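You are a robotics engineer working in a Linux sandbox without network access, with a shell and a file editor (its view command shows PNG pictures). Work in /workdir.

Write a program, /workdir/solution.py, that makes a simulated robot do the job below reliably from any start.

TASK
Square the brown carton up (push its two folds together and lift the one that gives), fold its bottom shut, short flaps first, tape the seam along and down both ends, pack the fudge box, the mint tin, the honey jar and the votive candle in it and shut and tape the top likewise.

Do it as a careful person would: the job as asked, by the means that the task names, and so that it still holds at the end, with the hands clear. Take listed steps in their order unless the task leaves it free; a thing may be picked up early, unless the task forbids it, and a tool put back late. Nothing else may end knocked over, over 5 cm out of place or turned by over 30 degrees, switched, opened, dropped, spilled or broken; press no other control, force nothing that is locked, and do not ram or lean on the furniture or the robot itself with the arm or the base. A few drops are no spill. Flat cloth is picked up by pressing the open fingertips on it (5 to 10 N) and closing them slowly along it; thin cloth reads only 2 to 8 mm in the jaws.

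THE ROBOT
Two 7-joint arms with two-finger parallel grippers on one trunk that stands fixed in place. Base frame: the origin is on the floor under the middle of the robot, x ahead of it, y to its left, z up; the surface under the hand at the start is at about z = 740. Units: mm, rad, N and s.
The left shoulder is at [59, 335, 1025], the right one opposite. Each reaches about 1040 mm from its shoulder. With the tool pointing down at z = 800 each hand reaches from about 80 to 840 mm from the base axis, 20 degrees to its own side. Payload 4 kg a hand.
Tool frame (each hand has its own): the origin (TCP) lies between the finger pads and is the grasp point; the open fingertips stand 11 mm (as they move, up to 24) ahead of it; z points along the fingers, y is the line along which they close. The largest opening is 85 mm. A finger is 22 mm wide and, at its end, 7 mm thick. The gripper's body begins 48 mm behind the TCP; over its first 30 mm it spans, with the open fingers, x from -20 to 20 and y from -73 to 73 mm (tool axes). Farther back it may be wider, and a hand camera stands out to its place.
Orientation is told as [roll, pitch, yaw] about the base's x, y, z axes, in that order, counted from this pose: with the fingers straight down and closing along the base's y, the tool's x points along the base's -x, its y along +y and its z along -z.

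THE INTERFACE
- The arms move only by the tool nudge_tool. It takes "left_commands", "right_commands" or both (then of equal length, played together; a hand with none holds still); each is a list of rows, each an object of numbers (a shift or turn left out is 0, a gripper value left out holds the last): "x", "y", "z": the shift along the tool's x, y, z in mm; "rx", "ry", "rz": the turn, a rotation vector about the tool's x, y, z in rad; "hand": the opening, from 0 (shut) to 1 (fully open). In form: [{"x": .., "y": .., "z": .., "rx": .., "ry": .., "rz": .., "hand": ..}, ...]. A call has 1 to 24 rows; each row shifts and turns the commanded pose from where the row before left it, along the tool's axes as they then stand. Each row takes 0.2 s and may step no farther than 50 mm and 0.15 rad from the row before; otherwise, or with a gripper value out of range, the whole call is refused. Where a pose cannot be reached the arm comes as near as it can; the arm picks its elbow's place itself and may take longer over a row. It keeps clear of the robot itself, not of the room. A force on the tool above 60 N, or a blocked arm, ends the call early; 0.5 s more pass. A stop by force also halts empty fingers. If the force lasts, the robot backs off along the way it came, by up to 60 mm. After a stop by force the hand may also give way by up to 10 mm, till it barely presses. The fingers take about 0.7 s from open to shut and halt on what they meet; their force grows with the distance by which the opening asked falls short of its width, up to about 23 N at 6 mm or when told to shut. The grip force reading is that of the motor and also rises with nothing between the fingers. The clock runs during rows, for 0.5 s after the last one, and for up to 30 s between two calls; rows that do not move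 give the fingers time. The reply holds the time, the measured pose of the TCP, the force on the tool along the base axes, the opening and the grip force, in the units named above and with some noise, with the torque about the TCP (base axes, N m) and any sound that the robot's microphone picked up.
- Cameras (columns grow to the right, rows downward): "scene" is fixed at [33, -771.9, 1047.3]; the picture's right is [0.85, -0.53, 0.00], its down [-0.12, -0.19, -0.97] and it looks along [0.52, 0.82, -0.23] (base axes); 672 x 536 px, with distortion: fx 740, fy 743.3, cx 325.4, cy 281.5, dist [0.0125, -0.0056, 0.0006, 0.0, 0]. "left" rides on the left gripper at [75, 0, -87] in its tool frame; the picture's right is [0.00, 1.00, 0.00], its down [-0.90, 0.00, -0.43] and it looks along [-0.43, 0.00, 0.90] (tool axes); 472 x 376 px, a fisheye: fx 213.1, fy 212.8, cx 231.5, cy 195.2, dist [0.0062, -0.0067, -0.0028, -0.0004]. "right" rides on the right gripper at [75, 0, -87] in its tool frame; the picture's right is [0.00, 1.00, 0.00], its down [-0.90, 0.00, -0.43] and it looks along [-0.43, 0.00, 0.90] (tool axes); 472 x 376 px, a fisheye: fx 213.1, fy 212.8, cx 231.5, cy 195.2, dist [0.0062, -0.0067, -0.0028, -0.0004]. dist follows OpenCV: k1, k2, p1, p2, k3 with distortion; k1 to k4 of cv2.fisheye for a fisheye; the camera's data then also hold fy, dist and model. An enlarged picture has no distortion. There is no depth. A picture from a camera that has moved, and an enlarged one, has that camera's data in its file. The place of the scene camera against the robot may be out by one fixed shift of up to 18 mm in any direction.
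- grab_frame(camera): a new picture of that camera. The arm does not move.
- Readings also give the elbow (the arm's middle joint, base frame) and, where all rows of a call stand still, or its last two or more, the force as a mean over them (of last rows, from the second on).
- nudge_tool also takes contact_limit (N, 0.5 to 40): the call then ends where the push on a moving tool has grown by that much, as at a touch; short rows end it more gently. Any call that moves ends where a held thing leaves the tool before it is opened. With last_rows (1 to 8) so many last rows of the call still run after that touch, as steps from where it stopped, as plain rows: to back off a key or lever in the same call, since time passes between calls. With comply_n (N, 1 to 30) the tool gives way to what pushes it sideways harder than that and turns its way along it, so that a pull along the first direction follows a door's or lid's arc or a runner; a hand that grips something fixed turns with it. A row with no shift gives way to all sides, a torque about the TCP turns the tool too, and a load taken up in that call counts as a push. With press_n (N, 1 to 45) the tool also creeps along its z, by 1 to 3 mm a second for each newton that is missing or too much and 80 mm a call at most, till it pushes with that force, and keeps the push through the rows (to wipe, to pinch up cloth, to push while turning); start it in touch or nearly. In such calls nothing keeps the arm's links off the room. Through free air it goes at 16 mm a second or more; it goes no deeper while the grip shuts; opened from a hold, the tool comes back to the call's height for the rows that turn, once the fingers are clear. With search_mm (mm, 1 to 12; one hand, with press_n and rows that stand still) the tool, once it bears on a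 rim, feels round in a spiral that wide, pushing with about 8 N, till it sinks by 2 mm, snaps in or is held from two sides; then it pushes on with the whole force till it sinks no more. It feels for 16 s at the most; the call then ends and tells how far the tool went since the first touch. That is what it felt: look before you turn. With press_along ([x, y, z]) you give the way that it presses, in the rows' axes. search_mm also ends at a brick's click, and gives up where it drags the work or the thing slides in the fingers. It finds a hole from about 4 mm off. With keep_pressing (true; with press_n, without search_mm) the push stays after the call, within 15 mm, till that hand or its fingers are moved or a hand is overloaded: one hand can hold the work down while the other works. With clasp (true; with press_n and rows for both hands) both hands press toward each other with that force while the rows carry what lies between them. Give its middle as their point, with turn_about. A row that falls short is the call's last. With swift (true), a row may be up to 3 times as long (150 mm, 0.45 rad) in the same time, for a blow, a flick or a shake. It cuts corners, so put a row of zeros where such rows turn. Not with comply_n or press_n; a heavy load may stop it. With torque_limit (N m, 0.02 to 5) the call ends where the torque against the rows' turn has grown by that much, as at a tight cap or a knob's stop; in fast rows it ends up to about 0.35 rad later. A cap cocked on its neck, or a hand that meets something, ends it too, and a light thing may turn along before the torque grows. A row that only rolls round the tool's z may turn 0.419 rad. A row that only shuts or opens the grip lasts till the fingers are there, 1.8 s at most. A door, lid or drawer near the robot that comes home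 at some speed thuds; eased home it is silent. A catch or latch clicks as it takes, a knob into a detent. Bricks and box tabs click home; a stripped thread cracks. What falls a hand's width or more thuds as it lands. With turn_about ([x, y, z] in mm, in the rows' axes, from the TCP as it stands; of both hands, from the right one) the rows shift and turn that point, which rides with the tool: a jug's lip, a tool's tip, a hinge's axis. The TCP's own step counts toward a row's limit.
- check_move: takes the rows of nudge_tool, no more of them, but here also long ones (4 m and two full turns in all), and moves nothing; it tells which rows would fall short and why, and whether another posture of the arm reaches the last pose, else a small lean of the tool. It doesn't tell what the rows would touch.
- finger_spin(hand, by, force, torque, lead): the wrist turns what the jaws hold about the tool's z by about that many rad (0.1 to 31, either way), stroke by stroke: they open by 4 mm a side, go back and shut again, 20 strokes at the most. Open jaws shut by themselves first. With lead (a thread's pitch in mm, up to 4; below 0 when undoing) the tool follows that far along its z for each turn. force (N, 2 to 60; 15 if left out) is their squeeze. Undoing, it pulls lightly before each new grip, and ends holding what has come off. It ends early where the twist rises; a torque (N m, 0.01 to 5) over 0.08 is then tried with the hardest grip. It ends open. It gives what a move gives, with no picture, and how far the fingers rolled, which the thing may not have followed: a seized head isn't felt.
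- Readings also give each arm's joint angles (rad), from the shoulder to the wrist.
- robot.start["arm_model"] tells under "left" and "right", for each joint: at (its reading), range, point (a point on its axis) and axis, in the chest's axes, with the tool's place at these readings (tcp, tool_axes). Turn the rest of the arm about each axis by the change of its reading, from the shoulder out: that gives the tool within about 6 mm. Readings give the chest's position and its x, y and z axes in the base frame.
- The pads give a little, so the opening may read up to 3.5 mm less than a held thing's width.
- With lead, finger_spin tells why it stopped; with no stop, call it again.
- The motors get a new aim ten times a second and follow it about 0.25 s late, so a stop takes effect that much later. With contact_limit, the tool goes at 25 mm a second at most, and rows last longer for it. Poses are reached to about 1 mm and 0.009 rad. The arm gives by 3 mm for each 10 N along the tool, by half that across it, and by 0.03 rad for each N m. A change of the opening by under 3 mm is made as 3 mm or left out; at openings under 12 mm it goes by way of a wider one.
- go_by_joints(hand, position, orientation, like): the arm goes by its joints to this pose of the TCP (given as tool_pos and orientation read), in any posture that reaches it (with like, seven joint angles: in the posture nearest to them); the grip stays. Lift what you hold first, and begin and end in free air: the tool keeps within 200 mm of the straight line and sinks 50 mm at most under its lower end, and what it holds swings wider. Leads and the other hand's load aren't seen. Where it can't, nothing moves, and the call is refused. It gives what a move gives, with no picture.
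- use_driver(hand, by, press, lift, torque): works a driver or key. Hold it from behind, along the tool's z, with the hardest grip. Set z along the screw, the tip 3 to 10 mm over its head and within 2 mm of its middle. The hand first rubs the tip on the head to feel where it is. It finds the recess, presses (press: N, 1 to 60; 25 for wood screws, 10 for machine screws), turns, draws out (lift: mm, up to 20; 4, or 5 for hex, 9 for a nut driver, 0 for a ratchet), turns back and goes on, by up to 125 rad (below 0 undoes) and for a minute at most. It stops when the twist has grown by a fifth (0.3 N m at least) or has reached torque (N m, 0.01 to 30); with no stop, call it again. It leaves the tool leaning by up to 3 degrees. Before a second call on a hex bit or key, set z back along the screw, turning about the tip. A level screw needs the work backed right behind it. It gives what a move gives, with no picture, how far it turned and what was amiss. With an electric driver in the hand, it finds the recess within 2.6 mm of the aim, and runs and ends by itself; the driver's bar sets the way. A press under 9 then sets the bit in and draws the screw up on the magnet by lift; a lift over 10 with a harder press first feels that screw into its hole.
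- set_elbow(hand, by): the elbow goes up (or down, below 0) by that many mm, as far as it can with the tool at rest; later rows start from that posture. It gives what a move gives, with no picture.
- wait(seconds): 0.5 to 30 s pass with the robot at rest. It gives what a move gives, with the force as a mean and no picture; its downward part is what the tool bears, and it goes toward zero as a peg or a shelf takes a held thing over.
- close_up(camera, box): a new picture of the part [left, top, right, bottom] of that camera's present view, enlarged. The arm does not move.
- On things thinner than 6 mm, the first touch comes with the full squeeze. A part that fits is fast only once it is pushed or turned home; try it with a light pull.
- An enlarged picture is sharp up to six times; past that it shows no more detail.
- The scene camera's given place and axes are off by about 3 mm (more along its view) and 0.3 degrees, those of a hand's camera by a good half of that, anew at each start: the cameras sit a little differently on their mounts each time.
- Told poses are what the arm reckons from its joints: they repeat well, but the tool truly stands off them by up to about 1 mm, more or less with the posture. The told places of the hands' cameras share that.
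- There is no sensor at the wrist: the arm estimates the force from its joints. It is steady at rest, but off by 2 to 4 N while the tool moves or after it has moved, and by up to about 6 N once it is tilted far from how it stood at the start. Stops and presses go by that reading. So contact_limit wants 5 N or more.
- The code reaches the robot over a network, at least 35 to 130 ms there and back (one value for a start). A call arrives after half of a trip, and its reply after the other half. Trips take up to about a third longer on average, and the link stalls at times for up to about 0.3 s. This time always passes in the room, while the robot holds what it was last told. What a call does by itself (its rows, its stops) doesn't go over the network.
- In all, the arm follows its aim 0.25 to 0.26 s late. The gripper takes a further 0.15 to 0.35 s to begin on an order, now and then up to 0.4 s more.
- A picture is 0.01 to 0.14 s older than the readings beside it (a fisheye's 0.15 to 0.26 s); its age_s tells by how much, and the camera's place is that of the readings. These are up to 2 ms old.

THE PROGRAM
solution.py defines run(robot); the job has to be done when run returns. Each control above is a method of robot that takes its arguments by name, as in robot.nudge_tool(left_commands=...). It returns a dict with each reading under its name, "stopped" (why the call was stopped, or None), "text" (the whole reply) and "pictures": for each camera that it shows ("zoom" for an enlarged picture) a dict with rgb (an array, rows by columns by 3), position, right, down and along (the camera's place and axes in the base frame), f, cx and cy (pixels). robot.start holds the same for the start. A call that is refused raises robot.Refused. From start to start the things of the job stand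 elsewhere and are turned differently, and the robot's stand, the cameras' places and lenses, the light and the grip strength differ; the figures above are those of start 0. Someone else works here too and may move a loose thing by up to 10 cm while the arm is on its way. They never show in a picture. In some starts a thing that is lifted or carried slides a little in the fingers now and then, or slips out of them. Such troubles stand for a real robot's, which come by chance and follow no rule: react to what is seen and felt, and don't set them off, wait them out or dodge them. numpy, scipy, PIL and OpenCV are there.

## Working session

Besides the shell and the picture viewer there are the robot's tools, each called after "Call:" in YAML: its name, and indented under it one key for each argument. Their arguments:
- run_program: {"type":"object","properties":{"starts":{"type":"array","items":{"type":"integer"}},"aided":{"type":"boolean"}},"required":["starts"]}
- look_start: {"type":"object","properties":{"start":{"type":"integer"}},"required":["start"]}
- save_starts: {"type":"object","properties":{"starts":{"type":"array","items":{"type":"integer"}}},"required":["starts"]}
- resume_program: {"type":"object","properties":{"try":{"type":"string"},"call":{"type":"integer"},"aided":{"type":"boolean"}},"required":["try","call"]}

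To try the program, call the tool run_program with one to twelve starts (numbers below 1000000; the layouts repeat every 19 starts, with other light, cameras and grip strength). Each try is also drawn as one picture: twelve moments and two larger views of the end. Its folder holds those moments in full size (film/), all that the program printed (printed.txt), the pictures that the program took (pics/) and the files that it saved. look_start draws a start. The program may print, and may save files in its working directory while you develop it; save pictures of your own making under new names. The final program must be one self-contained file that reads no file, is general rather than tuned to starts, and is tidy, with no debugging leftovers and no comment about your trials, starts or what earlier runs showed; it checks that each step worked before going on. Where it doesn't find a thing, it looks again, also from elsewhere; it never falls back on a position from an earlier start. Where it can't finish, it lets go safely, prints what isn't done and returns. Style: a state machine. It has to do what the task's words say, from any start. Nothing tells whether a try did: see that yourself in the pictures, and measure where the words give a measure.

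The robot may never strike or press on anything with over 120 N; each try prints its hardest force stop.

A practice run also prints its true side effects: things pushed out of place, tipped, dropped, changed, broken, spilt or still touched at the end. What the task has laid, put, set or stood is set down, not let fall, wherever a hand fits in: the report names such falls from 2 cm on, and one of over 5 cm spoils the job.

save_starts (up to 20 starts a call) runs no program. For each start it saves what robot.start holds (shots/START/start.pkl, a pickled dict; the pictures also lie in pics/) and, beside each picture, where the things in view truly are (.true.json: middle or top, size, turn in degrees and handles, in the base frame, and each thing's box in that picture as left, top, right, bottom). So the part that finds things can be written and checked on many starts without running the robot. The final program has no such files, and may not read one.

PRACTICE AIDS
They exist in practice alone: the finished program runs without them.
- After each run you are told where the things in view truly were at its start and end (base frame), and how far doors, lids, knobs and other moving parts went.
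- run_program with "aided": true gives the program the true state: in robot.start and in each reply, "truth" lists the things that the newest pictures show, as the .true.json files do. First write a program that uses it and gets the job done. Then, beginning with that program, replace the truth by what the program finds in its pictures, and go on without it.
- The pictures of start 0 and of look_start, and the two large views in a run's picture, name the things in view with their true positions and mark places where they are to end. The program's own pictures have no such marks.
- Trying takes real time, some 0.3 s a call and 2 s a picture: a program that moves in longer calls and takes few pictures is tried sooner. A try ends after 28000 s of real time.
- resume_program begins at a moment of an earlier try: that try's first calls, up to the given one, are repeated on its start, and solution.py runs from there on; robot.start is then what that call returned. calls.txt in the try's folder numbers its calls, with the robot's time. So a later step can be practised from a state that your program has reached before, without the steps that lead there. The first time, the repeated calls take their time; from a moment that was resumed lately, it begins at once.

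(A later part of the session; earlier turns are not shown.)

```bash
cd /workdir; cat src/a_base.py
```

```text
"""Square up a flat carton, tape its bottom, pack four goods into it and tape its top.

Lengths are in mm, angles in degrees and forces in N. A waypoint is (position, orientation)
or (position, orientation, opening). The job is the state machine in class Job.
"""
import math
import re
from collections import Counter, namedtuple
from contextlib import suppress
from functools import partial
from itertools import product, zip_longest

import cv2
import numpy as np
from scipy.spatial import ConvexHull
from scipy.spatial.transform import Rotation

X, Y, Z = np.eye(3)
HANDS = ("left", "right")
SIDE = {"left": 1, "right": -1}
TABLE, NEAR_EDGE = 740.0, 205.0
FULL_OPENING = 85.0
TOOL_AT_REST = np.diag([-1.0, 1.0, -1.0])
CAMERA_OUT, CAMERA_BACK = 75.0, 87.0
UPPER_ARM, FOREARM, WRIST_BACK = 420.0, 315.0, 309.0
FULL_BEND = 108.0
USUAL_POSTURE = [-0.3, 0.3, -0.4, 1.5, 0.0, 1.3, 0.0]
POSTURE_SLACK = [1.3, math.inf, 1.1, math.inf, 1.3, 1.0, math.inf]
EASY_REACH, FULL_REACH = (300.0, 660.0), (280.0, 705.0)

BOARD = 3.5
FLAP = 75.0
HALF_LENGTH, HALF_WIDTH, HALF_TUBE = 113.5, 78.5, 125.5
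FLAT_HALF_LENGTH, FLAT_THICKNESS = 185.0, 10.0
TOP = {"bottom": TABLE + 180.0, "top": TABLE + 106.0}

# Where the gun's handle is held, and how steeply the gun then hangs.
Hold = namedtuple("Hold", "point droop")
MIDDLE_HOLD, END_HOLD = Hold(np.array([-70.0, -17.0, 0.0]), 42.0), Hold(np.array([-130.0, -17.0, 0.0]), 62.0)
GUN_ROLL = np.array([35.0, 7.5, 0.0])
GUN_ROLLER = np.array([141.0, -50.0, 0.0])
GUN_HANG = (-59.0, 17.5, 60.5, 45.4)

# How the gun can rest: its turn about its length, its nose's rise and its middle's height.
GUN_RESTS = {"flat": (0, 0, 29.0), "flipped": (180, 4, 27.0),
             "on its roller": (90, 7, 46.0), "on its roll": (-90, 21, 48.0)}

# Up to the height that is shiny, a good mirrors the table. The slot is (across, along) in the
# carton. To keep clear of the walls the hand tilts across the carton and leans along it.
Good = namedtuple("Good", "name length width height shiny slot tilt lean")
GOODS = (
    Good("fudge box", 92.0, 50.0, 30.0, 0.0, (-27.0, 14.0), -17.0, 11.0),
    Good("mint tin", None, 52.0, 25.0, 15.0, (-14.0, -68.0), -10.0, 15.0),
    Good("honey jar", None, 44.0, 42.0, 0.0, (30.0, 26.0), 19.0, 7.0),
    Good("votive candle", None, 44.0, 39.0, 0.0, (30.0, -26.0), 19.0, 7.0),
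)
UNDERSIDES = {"mint tin": "bare tin"}

# How the carton is opened: its angle, how far it is rolled on the table, the squeeze, where its
# lowest fold lies, how far the backing finger reaches past its fold, and both fingers' leans.
Bend = namedtuple("Bend", "opened rolled squeeze hinge overlap back_lean lift_lean")
LIFTING = ((8, 8, 14, -35, 0, 0, 4), (12, 12, 10, -35, 0, 0, 4), (20, 20, 6, -37, 0, 0, 4))
OPENING = ((25, 12, 6, -45, 0, 0, 4), (30, 0, 5, -55, 0, 0, 4), (45, 0, 4, -65, 2, 8, 4),
           (60, 0, 4, -75, 6, 16, 6), (75, 0, 4, -75, 12, 20, 14), (90, 2, 4, -75, 20, 22, 28),
           (105, 15, 4, -75, 20, 20, 32), (120, 30, 4, -75, 20, 18, 32), (130, 40, 4, -75, 20, 15, 32),
           (135, 45, 7, -75, 20, 15, 32))
EASING = ((120, 30, 3, -75, 20, 18, 32), (105, 15, 2, -75, 20, 20, 32), (90, 3, 0, -75, 20, 22, 30),
          (75, 3, -3, -75, 20, 22, 25))

# A colour is a stretch in (log R/G, log G/B) relative to the table's, a radius about it,
# and a range of log brightness.
COLOURS = {
    "table": ((0.0, 0.0), (0.02, 0.02), 0.10, (-1.6, 1.0)),
    "card": ((0.36, 0.12), (0.54, 0.55), 0.14, (-2.0, 1.0)),
    "tape": ((0.54, 0.58), (0.64, 0.90), 0.20, (-1.6, 1.0)),
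    "handle": ((-0.28, 0.15), (-0.42, 0.24), 0.16, (-1.6, 0.3)),
    "rubber": ((0.15, -0.20), (0.20, -0.05), 0.25, (-4.0, -0.8)),
    "paper": ((0.16, -0.16), (0.22, -0.07), 0.12, (-0.4, 1.0)),
    "fudge box": ((0.45, -0.10), (1.30, -0.18), 0.18, (-2.0, 0.5)),
    "mint tin": ((-0.25, 0.27), (-1.20, 0.58), 0.22, (-1.4, 0.6)),
    "bare tin": ((0.11, -0.22), (0.20, -0.05), 0.14, (-0.5, 1.0)),
    "honey jar": ((0.36, 0.65), (0.44, 1.00), 0.20, (-1.4, 0.6)),
    "votive candle": ((0.17, -0.14), (0.23, -0.03), 0.12, (-0.1, 1.0)),
}


class Setback(Exception):
    """A step did not work."""


class OutOfReach(Setback):
    """An arm fell short of its waypoint."""


# ---------------------------------------------------------------- geometry

def vec(*values):
    return np.array(values, float)


def norm(v):
    return float(np.linalg.norm(v))


def unit(v):
    return np.asarray(v, float) / np.linalg.norm(v, axis=-1, keepdims=True)


def sin(degrees):
    return math.sin(math.radians(degrees))


def cos(degrees):
    return math.cos(math.radians(degrees))


def wrap(degrees, period=360.0):
    return (degrees + period / 2) % period - period / 2


def heading(degrees):
    return vec(cos(degrees), sin(degrees), 0)


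def bearing(v):
    return math.degrees(math.atan2(v[1], v[0]))


def turn(axis, degrees):
    return cv2.Rodrigues(unit(axis) * math.radians(degrees))[0]


def frame(z, x):
    """The tool's axes with the fingers along z and the camera towards x."""
    z = unit(z)
    x = unit(x - z * (x @ z))
    return np.column_stack([x, np.cross(z, x), z])


def plumb(axes):
    """The axes, swung by the shortest way till the fingers point down."""
    return Rotation.align_vectors([-Z], [axes[:, 2]])[0].as_matrix() @ axes


def finger_length(opening):
    """How far the fingertips stand ahead of the TCP."""
    return math.sqrt(56.8 ** 2 - (37.06 - (FULL_OPENING - opening) / 2) ** 2) - 32.04


def tip_at(point, axes, opening=0.0):
    """The waypoint that has the fingertips at the point."""
    return point - axes[:, 2] * finger_length(opening), axes, opening


def raised(waypoint, height):
    return (waypoint[0] + Z * height, *waypoint[1:])


def lack(value, wanted):
    return np.maximum(0.0, wanted - value)


class Place:
    """A spot on the table, with the axes n (at the yaw) and t (to the left of n)."""

    def __init__(self, x, y, yaw=0.0):
        self.x, self.y, self.yaw = float(x), float(y), float(yaw)
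        self.n, self.t = heading(yaw), heading(yaw + 90)
        self.foot = vec(x, y, 0)

    @property
    def values(self):
        return self.x, self.y, self.yaw

    def at(self, n, t, z):
        return self.foot + self.n * n + self.t * t + Z * z

    def world(self, points):
        return self.foot + np.asarray(points, float) @ np.array([self.n, self.t, Z])

    def local(self, points):
        return (points - self.foot) @ np.column_stack([self.n, self.t, Z])

    def towards(self, other, share):
        return Place(*(a + (b - a) * share for a, b in zip(self.values, other.values)))

    def close_to(self, other, distance, angle):
        return norm(self.foot - other.foot) <= distance and abs(wrap(self.yaw - other.yaw, 180)) <= angle


# ---------------------------------------------------------------- shapes
# A shape is a function of (x, y, yaw, ...) that gives convex parts as (points, colour).

def slab(ns, ts, zs):
    return np.array([(n, t, z) for n in ns for t in ts for z in zs], float)


def block(half_n, half_t, z0, z1):
    return slab((-half_n, half_n), (-half_t, half_t), (z0, z1))


def drum(centre, radius, z0, z1):
    return np.array([centre + heading(a) * radius + Z * z
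                     for a in range(0, 360, 10) for z in (z0, z1)])


def flat_shape(x, y, yaw):
    return [(Place(x, y, yaw).world(block(half_n, half_t, TABLE, TABLE + FLAT_THICKNESS)), "card")
            for half_n, half_t in ((HALF_TUBE, FLAT_HALF_LENGTH - 3), (HALF_TUBE - FLAP, FLAT_HALF_LENGTH))]


def tube_shape(x, y, yaw, height, skew):
    """The squared carton on its side; the place is that of its upper face."""
    points = block(HALF_TUBE, HALF_LENGTH, TABLE, TABLE + height)
    points[:, 1] += (TABLE + height - points[:, 2]) * sin(skew)
    return [(Place(x, y, yaw).world(points), "card")]


def open_shape(end):
    """The standing carton with all four upper flaps up."""
    rim = TOP[end] + FLAP - BOARD

    def shape(x, y, yaw, skew=0.0):
        points = np.vstack([block(HALF_WIDTH, HALF_LENGTH, TABLE, TOP[end] - 2 * BOARD),
                            block(HALF_WIDTH, HALF_LENGTH - 6, rim, rim),
                            block(HALF_WIDTH - 6, HALF_LENGTH, rim - BOARD, rim - BOARD)])
        points[:, 1] += points[:, 0] * sin(skew)
        return [(Place(x, y, yaw).world(points), "card")]
    return shape


def roof_shape(end):
    """The standing carton with its short flaps down and its long flaps at two angles."""
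    hinge = TOP[end] - BOARD

    def shape(x, y, yaw, far=90.0, near=90.0):
        parts = [block(HALF_WIDTH, HALF_LENGTH, TABLE, hinge - 1)]
        for side, angle in ((1, far), (-1, near)):
            parts.append(np.array([
                (side * (HALF_WIDTH - BOARD - r * sin(angle) + d * cos(angle)), t,
                 hinge + r * cos(angle) + d * sin(angle))
                for r in (0, FLAP) for d in (0, BOARD) for t in (3.5 - HALF_LENGTH, HALF_LENGTH - 3.5)]))
        return [(Place(x, y, yaw).world(part), "card") for part in parts]
    return shape


# A form of the carton: its shape, that shape's further values, and its outline from above.
Form = namedtuple("Form", "name shape extra half_sizes level")
FLAT = Form("flat", flat_shape, (), (HALF_TUBE, FLAT_HALF_LENGTH), TABLE + FLAT_THICKNESS)
TUBE = Form("squared up", tube_shape, (2 * HALF_WIDTH, 0.0), (HALF_TUBE, HALF_LENGTH), TABLE + 2 * HALF_WIDTH)


def open_form(end):
    return Form("open", open_shape(end), (0.0,), (HALF_WIDTH, HALF_LENGTH), TOP[end] + FLAP - BOARD)


def roof_form(end, angle):
    return Form("folded", roof_shape(end), (angle, angle), (HALF_WIDTH, HALF_LENGTH), TOP[end])


def good_shape(good):
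    if good.length:
        points = block(good.length / 2, good.width / 2, TABLE, TABLE + good.height)
    else:
        points = drum(0 * X, good.width / 2, TABLE + good.shiny, TABLE + good.height)
    return lambda x, y, yaw=0.0: [(Place(x, y, yaw).world(points), "not table")]


def laid(points, good):
    """Points about a round good's middle, in the frame of the place where it lies with its top towards n."""
    return points @ turn(Y, 90).T + Z * (TABLE + good.width / 2)


def lying_shape(good):
    points = laid(drum(0 * X, good.width / 2, -good.height / 2, good.height / 2), good)
    return lambda x, y, yaw: [(Place(x, y, yaw).world(points), "not table")]


GUN_PARTS = ((drum(GUN_ROLL, 54, -24, 24), "tape"),
             (slab((-153, -22), (-27, -7), (-16, 16)), "handle"),
             (drum(GUN_ROLLER, 12, -27, 27), "rubber"))
HELD_GUN_PARTS = ((np.vstack([GUN_PARTS[0][0], drum(GUN_ROLLER, 12, -24, 24)]), "tape"), GUN_PARTS[1])
GUN_PLATE = np.array([(n, t, z) for n, t in ((-40, 21), (66, 21), (148, -47), (140, -57), (-40, -35))
                      for z in (-29, -25)], float)


def rested(points, rest):
    """Points of the gun in the frame of the place where it rests in that way."""
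    roll, rise, height = GUN_RESTS[rest]
    return points @ (turn(Y, -rise) @ turn(X, roll)).T + Z * (TABLE + height)


def gun_shape(rest):
    """The resting gun. Its plate is a mirror, of no colour, and only hides other parts."""
    parts = GUN_PARTS if rest == "flat" else (*GUN_PARTS, (GUN_PLATE, None))
    return lambda x, y, yaw: [(Place(x, y, yaw).world(rested(points, rest)), colour) for points, colour in parts]


def handle_shape(x, y, yaw):
    """The gun lying flat, with only its handle to go by: the side of its roll mirrors the table."""
    return [(points, colour if colour == "handle" else None) for points, colour in gun_shape("flat")(x, y, yaw)]


def gun_axes(droop):
    """The hanging gun's axes in the tool's frame."""
    return np.column_stack([vec(-cos(droop), 0, sin(droop)), Y, vec(-sin(droop), 0, -cos(droop))])


def held_gun_shape(position, axes):
    """The gun in a hand, as a function of its middle in the tool's frame and its droop."""
    def shape(x, y, z, droop):
        return [(position + (points @ gun_axes(droop).T + vec(x, y, z)) @ axes.T, colour)
                for points, colour in HELD_GUN_PARTS]
    return shape


def leaflet_shape(x, y, yaw):
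    points = np.vstack([slab((0, 192), (-210, 210), (TABLE,)), slab((136,), (-210, 210), (TABLE + 266,))])
    return [(Place(x, y, yaw).world(points), "paper")]


def hand_balls(opening):
    """Balls (x, y, z, radius) in the tool's frame that hold the hand and its wrist."""
    half, end = opening / 2, finger_length(opening)
    balls = [(0, 0, -90, 45), (0, 0, -140, 45), (0, 0, -200, 48), (0, 0, -260, 50), (0, 0, -309, 55),
             (78, 0, -90, 22), (-42, 0, -110, 22)]
    for s in (1, -1):
        balls += [(0, s * (half + 3), end - 11, 11), (0, s * (half + 6), end - 30, 13),
                  (0, s * (half * 0.6 + 22), -40, 18), (0, s * (41 + half * 0.3), -72, 20),
                  (60, s * 25, -165, 25)]
    return np.array(balls, float)


class Obstacles:
    """Convex parts to keep a hand clear of."""

    def __init__(self, parts):
        self.faces = [np.unique(ConvexHull(points).equations.round(4), axis=0) for points, _ in parts]

    def distance(self, points):
        return np.min([(points @ f[:, :3].T + f[:, 3]).max(axis=1) for f in self.faces], axis=0)

    def room(self, position, axes, opening=0.0):
        balls = hand_balls(opening)
        return float((self.distance(position + balls[:, :3] @ axes.T) - balls[:, 3]).min())
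```

```bash
cd /workdir; cat src/b_vision.py
```

```text
# ---------------------------------------------------------------- vision

def colour_ratios(rgb):
    logs = np.log(cv2.GaussianBlur(np.asarray(rgb, np.float32) + 2, (0, 0), 0.7))
    return np.dstack([logs[..., 0] - logs[..., 1], logs[..., 1] - logs[..., 2], logs[..., 1]])


class View:
    """A picture of a hand's fisheye camera, without what the hand and its load hide.

    Its colours are taken against a reference, the table's colour in that camera.
    """

    def __init__(self, picture, reference, position, axes, opening, loaded=False):
        self.picture = picture
        self.eye = np.array(picture["position"], float)
        self.axes = np.column_stack([picture["right"], picture["down"], picture["along"]])
        self.ratios = colour_ratios(picture["rgb"])
        rows, columns = np.indices(self.ratios.shape[:2])
        seen = (np.hypot(columns - picture["cx"], rows - picture["cy"]) < 1.07 * picture["f"])
        seen = seen.astype(np.uint8)
        half, end = opening / 2, finger_length(opening)
        for s in (1, -1):
            for points in (slab((-13, 13), (s * (half - 2), s * (half + 11)), (end + 2, end - 40)),
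                           np.vstack([slab((-16, 18), (s * (half - 2), s * (half + 26)), (end - 36,)),
                                      slab((-22, 22), (0, s * 80), (-70,))])):
                self.hide(seen, position + points @ axes.T)
        self.hide(seen, position + slab((-22, 22), (-45, 45), (-45, -80)) @ axes.T)
        if loaded:
            self.hide(seen, position + slab((-50, 50), (-half - 3, half + 3), (-15, 35)) @ axes.T)
        self.layers = {"rgb": np.asarray(picture["rgb"], np.float32), "seen": seen.astype(np.float32)}
        self.reference = self.table_colour() if reference is None else reference
        self.ratios -= self.reference
        self.layers["yellow"] = self.ratios[..., 1].copy()

    def table_colour(self):
        """The colour of the table top, which is greener than most of what lies on it."""
        grid = level_grid((450, -100), 200, 550, TABLE, 10)
        colours = colour_ratios(self.sample("rgb", grid))[self.sample("seen", grid) > 0.99]
        if len(colours) < 500:
            raise Setback("the table is not in view")
        tint = np.median(colours[colours[:, 0] < np.median(colours[:, 0]), :2], axis=0)
        alike = np.linalg.norm(self.ratios[..., :2] - tint, axis=-1) < 0.1
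        return np.median(self.ratios[alike & (self.layers["seen"] > 0)], axis=0)

    def hide(self, seen, points):
        cv2.fillConvexPoly(seen, cv2.convexHull(np.round(self.project(points)).astype(np.int32)), 0)

    def project(self, points):
        p, (k1, k2, k3, k4) = self.picture, self.picture["dist"][:4]
        local = (points - self.eye) @ self.axes
        radius = np.hypot(local[..., 0], local[..., 1]) + 1e-9
        angle = np.minimum(np.arctan2(radius, local[..., 2]), 1.5)
        a2 = angle * angle
        scale = angle * (1 + a2 * (k1 + a2 * (k2 + a2 * (k3 + a2 * k4)))) / radius
        return np.stack([p["cx"] + p["f"] * local[..., 0] * scale,
                         p["cy"] + p["fy"] * local[..., 1] * scale], axis=-1)

    def pixel_size(self, points):
        return np.linalg.norm(points - self.eye, axis=1) / self.picture["f"]

    def layer(self, colour):
        """How much each pixel is of that colour, from 0 to 1."""
        if colour.startswith("not "):
            return 1 - self.layer(colour[4:])
        if colour not in self.layers:
            start, end, radius, (darkest, brightest) = COLOURS[colour]
            offset, stretch = self.ratios[..., :2] - start, np.subtract(end, start)
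            share = np.clip(offset @ stretch / (stretch @ stretch), 0, 1)
            distance = np.linalg.norm(offset - share[..., None] * stretch, axis=-1)
            light = np.minimum(self.ratios[..., 2] - darkest, brightest - self.ratios[..., 2])
            like = np.minimum(0.5 + 1.5 * (1 - distance / radius), 0.5 + 2.5 * light)
            self.layers[colour] = np.clip(like, 0, 1).astype(np.float32)
        return self.layers[colour]

    def sample(self, colour, points):
        """The layer at a two-dimensional array of points."""
        pixels = self.project(points).astype(np.float32)
        return cv2.remap(self.layer(colour), pixels[..., 0], pixels[..., 1], cv2.INTER_LINEAR)

    def share(self, colour, points):
        """How much of what is seen of the points has that colour."""
        seen = self.sample("seen", points[None])
        return float((self.sample(colour, points[None]) * seen).sum() / max(seen.sum(), 0.5 * len(points)))


def level_grid(centre, half_x, half_y, z, step):
    xs, ys = (np.arange(-(half // step), half // step + 1) * step for half in (half_x, half_y))
    return vec(centre[0], centre[1], z) + xs[:, None, None] * X + ys[None, :, None] * Y


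def outline_bands(half_n, half_t, inner, gap, outer):
    """A pattern: bands inside and outside a rectangle, or a circle where half_t is None."""
    def bands(n, t):
        depth = np.hypot(n, t) - half_n if half_t is None else np.maximum(abs(n) - half_n, abs(t) - half_t)
        return (depth < 0) & (depth > -inner), (depth > gap) & (depth < gap + outer)
    return bands, math.hypot(half_n, half_t or 0) + 1.5 * (gap + outer)


def search(views, pattern, colours, z, near, reach, yaws=(0,), step=3.0, known=None):
    """Where at height z, off the known things, the pattern's two areas best show the two colours.

    Gives the score, the place and the view.
    """
    bands, size = pattern
    grid = level_grid(near, reach + size, reach + size, z, step)
    allowed = np.abs(grid[..., :2] - near[:2]).max(axis=-1) <= reach
    if known:
        allowed[allowed] = known.distance(grid[allowed]) > 12
    window = level_grid((0, 0), size, size, 0, step)
    seen = [view.sample("seen", grid) for view in views]
    maps = [[view.sample(colour, grid) * mask for colour in colours] for view, mask in zip(views, seen)]
    best = (0.0, None, None)
    for yaw in yaws:
        kernels = [(band / band.sum()).astype(np.float32)
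                   for band in bands(window @ heading(yaw), window @ heading(yaw + 90))]
        for view, mask, layers in zip(views, seen, maps):
            score = allowed.astype(np.float32)
            for kernel, layer in zip(kernels, layers):
                score *= cv2.filter2D(layer, -1, kernel) / (0.15 + 0.85 * np.maximum(
                    cv2.filter2D(mask, -1, kernel), 0.5))
            cell = np.unravel_index(score.argmax(), score.shape)
            if score[cell] > best[0]:
                best = (float(score[cell]), Place(*grid[cell][:2], yaw), view)
    return best


def silhouette(view, parts, spacing=3.0):
    """For each part, its uncovered outline: corner pairs, shares between them and normals."""
    cones = []
    for points, _ in parts:
        rays = points - view.eye
        local = rays @ frame(rays.mean(axis=0), view.axes[:, 0])
        first = cv2.convexHull((1000 * local[:, :2] / local[:, 2:]).astype(np.float32),
                               returnPoints=False).ravel()
        second = np.roll(first, -1)
        normals = unit(np.cross(rays[first], rays[second]))
        cones.append((first, second, normals * -np.sign(normals @ rays.mean(axis=0))[:, None]))
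    outlines = []
    for (points, _), (first, second, normals) in zip(parts, cones):
        lengths = np.linalg.norm(points[second] - points[first], axis=1)
        ends = np.cumsum(lengths)
        along = np.arange(spacing / 2, ends[-1], spacing)
        edge = np.searchsorted(ends, along)
        share = (1 - (ends[edge] - along) / lengths[edge])[:, None]
        beyond = points[first[edge]] * (1 - share) + points[second[edge]] * share + 4 * normals[edge]
        bare = np.all([((beyond - view.eye) @ cone[2].T).max(axis=1) > 0 for cone in cones], axis=0)
        outlines.append((first[edge][bare], second[edge][bare], share[bare], normals[edge][bare]))
    return outlines


def edge_offsets(view, colour, points, normals, reach):
    """How far along each normal the colour ends, how clearly, and whether that is in view."""
    step = view.pixel_size(points).mean() / 2
    count, width = int(reach / step) + 3, 6
    offsets = np.arange(-count - width, count + width + 1) * step
    lines = points[:, None] + normals[:, None] * offsets[None, :, None]
    kernel = np.r_[np.ones(width), 0, -np.ones(width)][None].astype(np.float32) / width
    seen = cv2.erode(view.sample("seen", lines), np.ones((1, 2 * width + 1), np.uint8)) > 0.99
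    drop = cv2.filter2D(view.sample(colour, lines), -1, kernel) * seen
    peak = (drop * (1 - 0.3 * np.abs(offsets) / offsets[-1]))[:, width:-width].argmax(axis=1) + width
    rows, window = np.arange(len(peak)), np.arange(-4, width + 1)
    blend = view.sample("rgb", lines)[rows[:, None], peak[:, None] + window]
    blend = blend - blend[:, -1:]
    inside = (blend * blend[:, :1]).sum(axis=2) / ((blend[:, :1] ** 2).sum(axis=2) + 1e-6)
    edge = offsets[peak] + (window[0] - 0.5 + np.clip(inside, 0, 1).sum(axis=1)) * step
    return edge, drop[rows, peak], seen[:, count + width]


Fit = namedtuple("Fit", "values support doubt")
SWELL = 0.5
WIDE_REACHES = (25, 18, 12, 8, 5, 4, 3)


def fit(views, shape, values, spread, reaches=(14, 10, 6, 4, 3)):
    """Move a shape's outline onto the edges in the views; spread is how far the values may be off.

    Blur makes an outline swell or shrink all round, which is one more unknown. The support is
    the share of the visible outline that found its edge; the doubt tells for each value how
    loosely the edges fix it.
    """
    start = np.array(values, float)
    values, prior = start.copy(), np.diag(1 / np.array([*spread, SWELL]) ** 2)
    for reach in reaches:
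        parts = shape(*values)
        nudged = [shape(*(values + 0.1 * row)) for row in np.eye(len(values))]
        slopes, errors, found = [np.empty((0, len(prior)))], [[]], [np.empty(0, bool)]
        for view in views:
            for k, (first, second, share, normals) in enumerate(silhouette(view, parts)):
                if not (len(first) and parts[k][1]):
                    continue
                points, *moved = (p[k][0][first] * (1 - share) + p[k][0][second] * share
                                  for p in (parts, *nudged))
                error, height, seen = edge_offsets(view, parts[k][1], points, normals, reach)
                columns = [((m - points) * normals).sum(axis=1) / 0.1 for m in moved]
                slopes.append(np.column_stack([*columns, view.pixel_size(points)])[seen])
                errors.append(error[seen])
                found.append(height[seen] > 0.35)
        slopes, errors, found = np.vstack(slopes), np.hstack(errors), np.hstack(found)
        if found.sum() < 12:
            return Fit(values, 0.0, np.array(spread, float))
        change = np.zeros(len(prior))
        for scale in (reach, reach / 2, reach / 3):
            weight = found / (1 + ((errors - slopes @ change) / scale) ** 2) / 4
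            information = slopes.T @ (slopes * weight[:, None]) + prior
            change = np.linalg.solve(information, slopes.T @ (weight * errors) + prior @ [*(start - values), 0])
        values = values + change[:-1]
    support = float(np.mean(found & (np.abs(errors - slopes @ change) < 3)))
    return Fit(values, support, np.sqrt(np.diag(np.linalg.inv(information)))[:-1])


def settle(views, shape, place, extra=(), least=0.5):
    """The fit of a thing on the table from a rough place on, or None if it does not hold."""
    result = fit(views, shape, (*place.values, *extra), (30, 30, 15, *[20] * len(extra)))
    return result if result.support >= least and result.doubt[:2].max() < 2.5 else None


def find_carton(views, form, near, reach):
    """The fit of the carton in that form, at the place expected or within reach of it."""
    result = settle(views, form.shape, near, form.extra, least=0.7)
    if result:
        return result
    score, place, view = search(views, outline_bands(*form.half_sizes, 10, 2, 10), ("card", "not card"),
                                form.level, near.foot, reach, range(-88, 90, 4), 4.0)
    return settle([view], form.shape, place, form.extra) if score > 0.25 else None


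def carton_place(result):
    return Place(*result.values[:2], wrap(result.values[2], 180))


def colours_of(good):
    return [good.name, UNDERSIDES[good.name]] if good.name in UNDERSIDES else [good.name]


def find_good(views, good, near, reach, known=None):
    """The good's place. Once the other things are known, it is also looked for upside down."""
    half = good.width / 2
    sizes, yaws = ((good.length / 2, half), range(-90, 90, 10)) if good.length else ((half, None), (0,))
    for colour in colours_of(good) if known else [good.name]:
        score, place, view = search(views, outline_bands(*sizes, 60, 5, 12), (colour, "table"),
                                    TABLE + good.height, near.foot, reach, yaws, known=known)
        result = score > 0.25 and settle([view], good_shape(good), place, least=0.4)
        if result:
            return Place(*result.values)
    return None


def find_stray(views, good, near, reach, known):
    """The rough place of a thing of a round good's size and of any colour, off the known things."""
    score, place, _ = search(views, outline_bands(good.height / 2, None, 60, 20, 12), ("not table", "table"),
                             TABLE + good.width / 2, near.foot, reach, known=known)
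    return place if score > 0.5 else None


def top_share(views, good, place):
    """How much a lying good's face towards n has the colour of its top; a half if no view is on that face."""
    face = place.world(laid(np.vstack([drum(0 * X, radius, good.height / 2, good.height / 2)
                                       for radius in (6, 12, 18)]), good))
    shares = [view.share(good.name, face) for view in views if unit(view.eye - face.mean(axis=0)) @ place.n > 0.2]
    return np.mean(shares) if shares else 0.5


def find_fallen(views, good, near):
    """The place of a round good that lies with its top towards n, or that stands on its top."""
    result = settle(views, good_shape(good), near)
    best, found = (result.support / 3, Place(*result.values)) if result else (0.0, None)
    for yaw in range(0, 360, 45):
        result = settle(views, lying_shape(good), Place(near.x, near.y, yaw))
        score = result.support * top_share(views, good, Place(*result.values)) if result else 0.0
        if score > best:
            best, found = score, Place(*result.values)
    return found


def gun_likeness(view, place, rest):
    """How well the colours on top of the handle and of the roll agree with a gun that rests so."""
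    roll = np.vstack([drum(GUN_ROLL, 45, -24, 24), drum(GUN_ROLL, 54, -12, 12)])
    roll = place.world(rested(roll[(roll[:, 1] > 24) | (roll[:, 2] > 0)], rest))
    roll = roll[roll[:, 2] > roll[:, 2].max() - 22]
    handle = place.world(rested(slab(range(-145, -50, 5), (-21, -13), (-4, 4)), rest))
    return view.share("handle", handle) * (1 - view.share("handle", roll)) * min(1, 5 * view.share("tape", roll))


def place_by_handle(views, near):
    """The exact place of the gun that lies flat near that place, or None."""
    result = fit(views, handle_shape, near.values, (30, 30, 15), WIDE_REACHES)
    return Place(*result.values) if result.support > 0.6 else None


def find_gun(views, near, reach):
    """The gun's place and the way it rests, both None if its handle is not found."""
    score, handle, view = search(views, outline_bands(55, 9, 9, 12, 12), ("handle", "not handle"),
                                 TABLE + 38, near.foot, reach, range(-90, 90, 6), 4.0)
    best, found = 0.2, (None, None)
    if score < 0.4:
        return found
    for rest, yaw in product(GUN_RESTS, (handle.yaw, handle.yaw + 180)):
        middle = Place(handle.x, handle.y, yaw).world(-rested(vec(-92, -17, 0), rest))
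        result = fit([view], gun_shape(rest), (*middle[:2], yaw), (30, 30, 15), WIDE_REACHES)
        place = Place(*result.values[:2], wrap(result.values[2]))
        score = result.support * gun_likeness(view, place, rest)
        if score > best:
            best, found = score, (place, rest)
    return (place_by_handle([view], found[0]) or found[0], "flat") if found[1] == "flat" else found


def find_leaflet(views, near, reach):
    """The middle of the leaflet's white lower edge."""
    def bands(n, t):
        return ((n > 0) & (n < 10) & (abs(t) < 205),
                (n > -16) & (n < -4) & (abs(t) < 205) | (n > 0) & (n < 25) & (abs(abs(t) - 245) < 20))
    score, place, _ = search(views, (bands, 280), ("paper", "not paper"), TABLE, near.foot, reach,
                             range(-30, 31, 2), 4.0)
    return place if score > 0.3 else None


def slot_side(views, flat):
    """1 if the slot between the upper flaps is nearer to the left fold, else -1."""
    def darkness(side):
        points = flat.world(slab(np.r_[-115:-60:4, 60:115:4], side * np.arange(28, 44), (TABLE + FLAT_THICKNESS,)))
        return sum(view.share("not card", points) for view in views)
    return 1 if darkness(1) >= darkness(-1) else -1


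def colour_inside(view, good, carton):
    """The greatest share of the good's colour in a patch of its size over the carton's floor."""
    grid = carton.world(slab(range(-60, 61, 2), range(-96, 97, 2), (TABLE + BOARD + good.height,)))
    grid = grid.reshape(61, -1, 3)
    return max(cv2.blur(view.sample(colour, grid) * view.sample("seen", grid), (15, 15)).max()
               for colour in colours_of(good))


def lies_inside(view, good, carton):
    return colour_inside(view, good, carton) > 0.25


def taped_share(view, carton, alongs, heights):
    """At how many of these places the seam's middle is yellower than the card to both sides."""
    def yellow(ns):
        points = carton.world(slab(ns, alongs, heights)).reshape(len(ns), -1, 3)
        return view.sample("yellow", points).mean(axis=0)
    card = np.minimum(yellow((-50, -45, -40)), yellow((40, 45, 50)))
    return float(np.mean(np.minimum(yellow((-12, -8, -4)), yellow((4, 8, 12))) > card + 0.17))
```

```bash
cd /workdir; sed -n 1,215p src/d_job.py; echo ......; sed -n 770,1020p src/d_job.py
```

```text
# ---------------------------------------------------------------- the job

STEPS = ("square the carton up", "fold the bottom shut", "tape the bottom", "turn the carton over",
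         *("pack the " + good.name for good in GOODS), "fold the top shut", "tape the top")
SAFE_LEVEL = TABLE + 330.0
CARRY_LIFT = 200.0
LEAST_ROOM = 6.0
DRAG = 80.0
MOST_SETBACKS = 8
GUN = "tape gun"


class Job:
    """The state machine: each state is a method that returns the name of the next one.

    After a setback the hands let go, and the job goes on with the state named in resume.
    """

    def __init__(self, robot):
        self.robot, self.hands = robot, Hands(robot)
        self.end = "bottom"
        self.done, self.resume = [], None
        self.carton = Place(450, -150)
        self.station = self.leaflet = self.lifted_from = None
        self.gun = self.gun_home = self.gun_hang = None
        self.gun_rest, self.gun_hold = "flat", MIDDLE_HOLD
        self.goods, self.missed = {}, []
        self.side = 1

    def run(self):
        state, setbacks = "survey", Counter()
        while state:
            self.resume = state
            try:
                state = getattr(self, state)()
            except (Setback, self.robot.Refused) as setback:
                print(f"{state} ({self.end}): {setback}")
                setbacks[state, len(self.done)] += 1
                going_on = self.let_go(setback) and setbacks[state, len(self.done)] <= MOST_SETBACKS
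                state = self.resume if going_on else None
        missing = [step for step in STEPS if step not in self.done]
        print("Not done: " + ", ".join(missing) if missing else "The carton is packed and taped.")

    def tick(self, step):
        if step not in self.done:
            self.done.append(step)

    def let_go(self, cause):
        """Lay down what the hands hold and take them clear of everything; False if that fails."""
        hands = self.hands
        try:
            hands.wait(0.5)
            first, second = HANDS[::-1] if hands.load["right"] == GUN else HANDS
            with suppress(Setback):
                self.rise(first)
            self.rise(second)
            self.rise(first)
            for hand, load in hands.load.items():
                if load == GUN:
                    self.return_gun()
                elif load:
                    self.set_down(hand, self.lifted_from)
            for hand in filter(hands.astray, HANDS if isinstance(cause, OutOfReach) else ()):
                self.untwist(hand)
        except (Setback, self.robot.Refused) as setback:
            print(f"letting go: {setback}")
            return False
        return True

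    def rise(self, hand):
        """Take a hand off the carton's side, or off what its fingers are round, and up."""
        hands = self.hands
        position, axes = hands.aim[hand] = hands.pose(hand)
        outside = self.carton.local(position)[:2]
        outside -= np.clip(outside, (-HALF_WIDTH, -HALF_LENGTH), (HALF_WIDTH, HALF_LENGTH))
        if hands.load[hand] == GUN:
            position = position + 25 * self.carton.t * np.sign(outside[1]) * (position[2] < SAFE_LEVEL - 100)
        elif hands.opening(hand) < 8 and norm(outside) > 1 and position[2] < TOP[self.end] + FLAP:
            position = position + 20 * unit(outside[0] * self.carton.n + outside[1] * self.carton.t)
        height = lack(position[2], TOP[self.end] + FLAP + (190 if hands.load[hand] == GUN else 70))
        try:
            hands.go(**{hand: [(position, axes), (position + Z * height, axes)]}, step=30)
        except OutOfReach:
            hands.go(**{hand: [hands.eased(hand, (position + Z * height, plumb(axes)))]}, step=30)

    # ------------------------------------------------------------ looking

    def surroundings(self, without=None):
        """The convex parts of what stands about the carton."""
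        parts = [(block(2000, 2000, 0, TABLE - 30), "table")]
        parts += leaflet_shape(*self.leaflet.values) if self.leaflet else []
        if GUN not in (without, self.hands.load["right"]):
            parts += gun_shape(self.gun_rest)(*self.gun.values)
        for good in GOODS:
            if good.name in self.goods and good != without:
                parts += good_shape(good)(*self.goods[good.name].values)
        return parts

    def all_but(self, thing):
        """The obstacles about a thing: the standing carton and all else."""
        return Obstacles(self.surroundings(thing) + open_shape(self.end)(*self.carton.values))

    def parked(self, hand):
        y = float(np.clip(self.carton.y + SIDE[hand] * 360, -620, 620))
        return vec(380, y, SAFE_LEVEL), frame(-Z, X), FULL_OPENING

    def aside(self, hand):
        """Where a hand is well away from the carton."""
        return vec(330, SIDE[hand] * 560, SAFE_LEVEL + 30), frame(-Z, X), FULL_OPENING

    def untwist(self, hand):
        """Bring an arm back to its usual posture, off to the side; a wrist turns over best when nearly straight."""
        hands, outward, aside = self.hands, heading(SIDE[hand] * 20), self.aside(hand)[:2]
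        fingers = unit(outward - 0.6 * Z)
        stretched = hands.arms[hand].shoulder + 400 * outward + 260 * Z + WRIST_BACK * fingers, frame(fingers, Z)
        for pose in (aside, stretched, aside):
            with suppress(OutOfReach):
                hands.go(**{hand: [pose]})
            hands.elbow_to(hand)
            with suppress(self.robot.Refused):
                hands.go_by_joints(hand, *pose)
            if pose is aside and not hands.astray(hand):
                return

    def look_down(self, point, distance):
        """A picture from over the point, with the left hand parked."""
        hands = self.hands
        poses = {"left": [self.parked("left")], "right": [hands.eased("right", above(point, distance))]}
        hands.go(**poses)
        for hand in filter(hands.astray, HANDS):
            self.untwist(hand)
            hands.go(**poses)
        views = hands.look("right")
        hands.true_up()
        return views

    def overviews(self):
        """Pairs of pictures of the whole table, from one place after another."""
        hands = self.hands
        middle = vec(np.clip(self.carton.x, 380, 520), np.clip(self.carton.y, -330, -60), TABLE)
        for x, y in ((20, 0), (-70, -60), (80, 60), (-120, -330), (100, -300)):
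            hands.both([[hands.eased(hand, above(middle + vec(x, y + offset, 0), 470))
                         for hand, offset in zip(HANDS, (380, -40))]])
            yield hands.look(*HANDS)

    def locate(self, form):
        """Find the carton in that form from above; gives the fit's further values."""
        for distance, shift in ((210, 0 * X), (300, -40 * X), (330, 50 * X - 60 * Y)):
            before = self.carton
            top = before.at(0, 0, form.level) + shift + (form.half_sizes[0] - HALF_WIDTH) * X
            result = find_carton(self.look_down(top, distance), form, before, 170)
            if result:
                self.carton = carton_place(result)
                if norm(self.carton.foot - before.foot) < 60:
                    return result.values[3:]
        raise Setback(f"the carton is not seen {form.name}")

    def see_carton(self, hand, form):
        """Find the carton with one hand alone, which may be loaded; gives the picture."""
        pose = above(self.carton.at(0, 0, form.level), 210)[:2]
        self.hands.go(**{hand: [self.hands.eased(hand, pose)]}, step=40)
        views = self.hands.look(hand)
        result = find_carton(views, form, self.carton, 170)
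        if not result:
            raise Setback(f"the carton is not seen {form.name}")
        self.carton = carton_place(result)
        return views[0]

    def at_station(self):
        return self.carton.close_to(self.station, 40, 12)

    def locate_at_station(self, form):
        """Find the standing carton, and carry it back if it has been pushed off its station."""
        self.locate(form)
        if not self.at_station():
            self.carry(form, TABLE + 90, 42)
            self.locate(form)

    def glance(self, form):
        """With both hands at the carton, see that it is still where they expect it."""
        result = settle(self.hands.look(*HANDS), form.shape, self.carton, form.extra, least=0.4)
        if not result or not self.carton.close_to(Place(*result.values[:3]), 16, 5):
            raise Setback("the carton is not where the hands expect it")
        self.hands.true_up()

    def survey(self):
        """Find everything from above and choose where the carton is to stand."""
        hands = self.hands
        views = []
        if not hands.table:
            views = [hands.view(hand, self.robot.start["pictures"][hand]) for hand in HANDS]
            flat = find_carton(views, FLAT, self.carton, 350)
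            self.carton = carton_place(flat) if flat else self.carton
        for fresh in self.overviews():
            views += fresh
            flat = find_carton(fresh[1:], FLAT, self.carton, 350)
            self.carton = carton_place(flat) if flat else self.carton
            self.gun = find_gun(fresh, self.carton, 600)[0] or self.gun
            self.leaflet = find_leaflet(views, Place(700, self.carton.y), 300)
            for good in GOODS:
                place = find_good(fresh, good, Place(470, self.carton.y + 250), 380)
                self.goods.update({good.name: place} if place else {})
            if flat and self.gun and len(self.goods) == len(GOODS):
                self.side = slot_side(fresh[1:], self.carton)
                self.station = self.choose_station(views)
                return "square_up"
        raise Setback("the carton, the tape gun or one of the goods is not found")

    def reassess(self):
        """See from several places how far the carton has been erected, and go on from there."""
        forms = {"survey": FLAT, "stand_up": TUBE, "fold_short": open_form("bottom")}
        centre = self.carton.at(0, 0, TABLE)
        views = self.look_down(centre + 30 * X + 70 * Y, 480)
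        for shift in (-70 * Y, 70 * X):
            views = views[-1:] + self.look_down(centre + shift, 480)
......
        for hand, view in zip(HANDS, hands.look(*HANDS)):
            parts[hand + " end"] = view, (SIDE[hand] * HALF_LENGTH,), level - np.arange(12, 33, 4)
        for name, (view, ts, zs) in parts.items():
            if taped_share(view, carton, ts, zs) < 0.97:
                self.resume = "spot_gun"
                raise Setback(f"the tape does not lie on the {name}")
        self.tick(f"tape the {self.end}")
        if self.gun_home:
            return "spot_gun"
        return "turn_over" if self.end == "bottom" else "finish"

    # ------------------------------------------------------------ packing

    def grip_height(self, good):
        """How high over a good's foot the TCP holds it."""
        return max(good.height - 28, 4) + (4 if good.length else 0) + finger_length(good.width)

    def leaning(self, good, camera):
        """The hand's axes at a good: it leans to the camera's side or away, as it will in the carton."""
        return frame(-Z * cos(good.lean) + np.sign(good.slot[1]) * camera * sin(good.lean), camera)

    def pick_pose(self, good, yaw):
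        return self.goods[good.name].at(0, 0, TABLE + self.grip_height(good)), self.leaning(good, heading(yaw))

    def place_pose(self, good, lift):
        """The pose with the good that high over its slot; higher up it is over the carton's middle."""
        carton, (across, along), share = self.carton, good.slot, np.clip((170 - lift) / 120, 0, 1)
        tilt = good.tilt * share
        height = 1.5 * BOARD + lift + self.grip_height(good) * cos(tilt) + good.width / 2 * sin(abs(tilt))
        return (carton.at(across * share, along, TABLE + height),
                turn(carton.t, -tilt) @ self.leaning(good, -np.sign(along) * carton.t))

    def room_to_pick(self, good, things, yaw):
        pose = self.pick_pose(good, yaw)
        return min(things.room(*raised(pose, z), good.width + 22) for z in (0, 40, 80, 120))

    def choose_grasp(self, good):
        """The hand and the yaw with the most room about the good, within reach and unlike those that missed."""
        things, place = self.all_but(good), self.goods[good.name]
        inside = [self.place_pose(good, lift) for lift in (50, CARRY_LIFT)]

        def cost(grasp):
            arm, pose = self.hands.arms[grasp[0]], self.pick_pose(good, grasp[1])
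            strain = arm.strain([pose, raised(pose, CARRY_LIFT), *inside])
            roll = abs(arm.roll(*pose) - arm.middle_roll)
            misses = sum(abs(wrap(grasp[1] - yaw)) < 50 for yaw in self.missed)
            return (lack(self.room_to_pick(good, things, grasp[1]), 15) + 2 * strain + 5 * misses
                    + roll / 25 + lack(150, roll) / 3 - SIDE[grasp[0]])
        return min(product(HANDS, (place.yaw, place.yaw + 180) if good.length else range(0, 360, 15)), key=cost)

    def make_way(self, hand):
        """Lift both hands over the open carton, and take the other one aside."""
        hands, other = self.hands, HANDS[hand == "left"]
        hands.both([[hands.shifted(h, Z * lack(hands.aim[h][0][2], TABLE + CARRY_LIFT + 20)) for h in HANDS]])
        hands.go(**{other: [self.aside(other)]})

    def approach(self, good):
        """Bring a hand over the good till it is seen where it is expected; gives the hand and its yaw."""
        hands = self.hands
        for _ in range(4):
            hand, yaw = self.choose_grasp(good)
            pose = (*self.pick_pose(good, yaw), FULL_OPENING)
            room = self.room_to_pick(good, self.all_but(good), yaw)
            self.make_way(hand)
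            hands.go(**{hand: [raised(pose, CARRY_LIFT), raised(pose, 100 if room > LEAST_ROOM else CARRY_LIFT)]})
            before = self.goods.pop(good.name)
            place = find_good(hands.look(hand), good, before, 170, self.all_but(good))
            if not place:
                self.missed.append(yaw)
                raise Setback(f"the {good.name} is not where it was")
            self.goods[good.name] = place
            if place.close_to(before, 15, 15 if good.length else 90):
                return hand, yaw + wrap(place.yaw - yaw, 180) if good.length else yaw
        raise Setback(f"the {good.name} is not seen twice in one place")

    def pick(self, good):
        """Take the good from the table; gives the hand that holds it."""
        hands, (hand, yaw) = self.hands, self.approach(good)
        if self.room_to_pick(good, self.all_but(good), yaw) < LEAST_ROOM:
            self.resume = "drag_good"
            raise Setback(f"the {good.name} cannot be grasped where it lies")
        self.missed.append(yaw)
        place, pose = self.goods[good.name], self.pick_pose(good, yaw)
        for lift in (45, 0):
            self.feel_down(hand, (*raised(pose, lift), good.width + 22), "at the " + good.name)
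            result = settle(hands.look(hand), good_shape(good), place, least=0.4)
            if not result or not place.close_to(Place(*result.values), 10, 8 if good.length else 90):
                raise Setback(f"the {good.name} has been moved")
        self.lift_good(hand, good, pose)
        return hand

    def lift_good(self, hand, good, pose):
        hands = self.hands
        hands.grip(hand, 0)
        if abs(hands.opening(hand) - good.width) > 5:
            hands.grip(hand, good.width + 22)
            raise Setback(f"the fingers did not shut on the {good.name}")
        hands.load[hand], self.lifted_from, self.missed = good.name, pose, []
        hands.go(**{hand: [raised(pose, 40), raised(pose, CARRY_LIFT)]}, step=35)

    def drag_good(self):
        """With a fingertip on its top, draw the next good to where there is room to grasp it."""
        hands, good, self.resume, self.missed = self.hands, self.next_good(), "pack", []
        things, top = self.all_but(good), self.goods[good.name].at(0, 0, TABLE + good.height)

        def pose(yaw, distance, lift):
            away = heading(yaw)
            return tip_at(top + away * distance + Z * lift, frame(-Z * cos(28) - away * sin(28), away))

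        def cost(drag):
            arm, yaw = hands.arms[drag[0]], drag[1]
            way = [pose(yaw, distance, lift) for distance, lift in ((0, 200), (0, 100), (0, 5), (DRAG, 5))]
            goal = top + heading(yaw) * DRAG - Z * good.height / 2
            return (5 * lack(min(things.room(*waypoint) for waypoint in way), 10) + 2 * arm.strain(way)
                    + lack(things.distance(goal[None])[0], 100) + 2 * lack(goal[0], NEAR_EDGE + 80)
                    + lack(150, abs(arm.roll(*way[2][:2]) - arm.middle_roll)))
        hand, yaw = min(product(HANDS, range(0, 360, 15)), key=cost)
        self.make_way(hand)
        hands.go(**{hand: [hands.eased(hand, pose(yaw, 0, 200)), pose(yaw, 0, 75)]})
        hands.true_up()
        if hands.go(**{hand: [pose(yaw, 0, -6)]}, touch=6):
            raise Setback(f"the finger has not met the {good.name}")
        lift = hands.aim[hand][0][2] - pose(yaw, 0, 0)[0][2] - 2.5
        hands.go(**{hand: [pose(yaw, 0, lift), pose(yaw, DRAG, lift)]}, step=8)
        hands.go(**{hand: [pose(yaw, DRAG, 100)]})
        self.goods[good.name] = Place(*(top + heading(yaw) * DRAG)[:2], self.goods[good.name].yaw)
        return "pack"

    def set_down(self, hand, pose):
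        """Set the good in the hand down on the table."""
        hands = self.hands
        hands.go(**{hand: [raised(pose, CARRY_LIFT), raised(pose, 70)]})
        hands.true_up(hand)
        hands.go(**{hand: [pose]}, touch=9)
        hands.load[hand] = None
        hands.grip(hand, hands.opening(hand) + 22)
        hands.go(**{hand: [raised(pose, CARRY_LIFT)]})

    def next_good(self):
        return next((good for good in GOODS if "pack the " + good.name not in self.done), None)

    def seek_good(self):
        """Look for the next good all over the table, then in the carton, and then as one that has fallen over."""
        good, near, views = self.next_good(), Place(470, self.carton.y + 150), []
        for fresh in self.overviews():
            views += fresh
            place = find_good(fresh, good, near, 500, self.all_but(good))
            if place:
                self.goods[good.name] = place
                return "pack"
        self.locate(open_form("top"))
        if lies_inside(self.hands.look("right")[0], good, self.carton):
            self.tick("pack the " + good.name)
            return "pack"
        for other in GOODS[GOODS.index(good) + 1:]:
            before = self.goods[other.name]
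            self.goods[other.name] = find_good(views, other, before, 130, self.all_but(other)) or before
        place = None if good.length else find_stray(views, good, near, 500, self.all_but(good))
        if not place:
            raise Setback(f"the {good.name} is not found")
        self.goods[good.name] = place
        return "right_good"

    def look_round(self, place, things):
        """Pictures of a place from four sides, from as low as there is room."""
        hands, hand, point = self.hands, "left" if place.y > self.carton.y else "right", place.at(0, 0, TABLE)
        yaws = bearing(point - hands.arms[hand].shoulder) + np.arange(-135, 136, 45)
        rings = [[hands.eased(hand, above(point + 130 * heading(yaw), distance, yaw)) for yaw in yaws]
                 for distance in (200, 260, 320, 380)]
        ring = next((ring for ring in rings if min(things.room(*pose) for pose in ring) > 20), rings[-1])
        self.make_way(hand)
        hands.go(**{hand: rings[-1][:1]})
        views = []
        for way in (ring[:1], ring[1:3], ring[3:5], ring[5:]):
            hands.go(**{hand: way})
            views += hands.look(hand)
        hands.go(**{hand: rings[-1][-1:]})
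        return views

    def plan_righting(self, good, start, things):
        """The hand and its moves (from, to) that give a fallen good a quarter turn, elsewhere if need be."""
        back = finger_length(good.width) - (good.height / 2 - 11) / cos(45)

        def moves(facing, spot):
            def pose(place, lean, height):
                axes = turn(place.t, lean) @ frame(-Z, facing * place.n)
                return place.at(0, 0, TABLE + height / 2) - back * axes[:, 2], axes
            carry = [(pose(start, 0, good.width), pose(spot, 0, good.width))] if spot is not start else []
            return carry + [(pose(spot, 45, good.width), pose(spot, -45, good.height))]

        def cost(plan):
            arm, poses = self.hands.arms[plan[0]], [pose for move in moves(*plan[1:]) for pose in move]
            way = [raised(pose, lift) for pose in poses for lift in (0, CARRY_LIFT / 2, CARRY_LIFT)]
            roll = max(abs(arm.roll(position, plumb(axes)) - arm.middle_roll) for position, axes in poses)
            return (2 * arm.strain(way) + 2 * lack(min(things.room(*pose, good.width + 22) for pose in way), 12)
                    + lack(things.distance(plan[2].at(0, 0, TABLE + 40)[None])[0], 65) / 2
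                    + lack(120, roll) / 3 + 3 * len(poses) + norm(plan[2].foot - start.foot) / 100)
        spots = [Place(*values) for values in product((370, 450, 530), (60, 180, 300), range(0, 360, 45))]
        hand, facing, spot = min(product(HANDS, (1, -1), [start, *spots]), key=cost)
        return hand, moves(facing, spot), spot

    def right_good(self):
        """Stand up the round good that has fallen over; one that is upside down first comes to lie on its side."""
        hands, good, self.resume = self.hands, self.next_good(), "seek_good"
        things, rough = self.all_but(good), self.goods.pop(good.name)
        start = find_fallen(self.look_round(rough, things), good, rough)
        if not start:
            raise Setback(f"the fallen {good.name} is not seen from nearby")
        hand, moves, spot = self.plan_righting(good, start, things)
        self.make_way(hand)
        for pose, goal in moves:
            hands.go(**{hand: [hands.eased(hand, (pose[0] + Z * 280, plumb(pose[1]), good.width + 22)),
                               raised(pose, CARRY_LIFT), raised(pose, 70)]})
            self.feel_down(hand, pose, "at the fallen " + good.name)
            self.lift_good(hand, good, pose)
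            self.set_down(hand, goal)
        self.goods[good.name] = spot
        return "pack"

    def pack(self):
        """Put the next good into the carton."""
        hands, good = self.hands, self.next_good()
        if not good:
            return "fold_short"
        if good.name not in self.goods:
            return "seek_good"
        if len(self.missed) > 2:
            return "drag_good"
        hand = self.pick(good)
        self.see_carton(hand, open_form("top"))
        way = [self.place_pose(good, lift) for lift in (CARRY_LIFT, 170, 50, 1)]
        hands.go(**{hand: way[:1]})
        hands.true_up()
        if not hands.go(**{hand: way[1:]}, touch=9) and hands.aim[hand][0][2] > way[-1][0][2] + 18:
            raise Setback(f"the {good.name} met something on its way into the carton")
        hands.load[hand] = None
        del self.goods[good.name]
        hands.grip(hand, good.width + 8)
        hands.go(**{hand: way[-2::-1]}, step=30)
        if not lies_inside(self.see_carton(hand, open_form("top")), good, self.carton):
            raise Setback(f"the {good.name} is not seen in the carton")
        self.tick("pack the " + good.name)
        return "pack"

    def finish(self):
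        self.hands.both([[self.parked(hand) for hand in HANDS]])
        return None


def run(robot):
    Job(robot).run()
```

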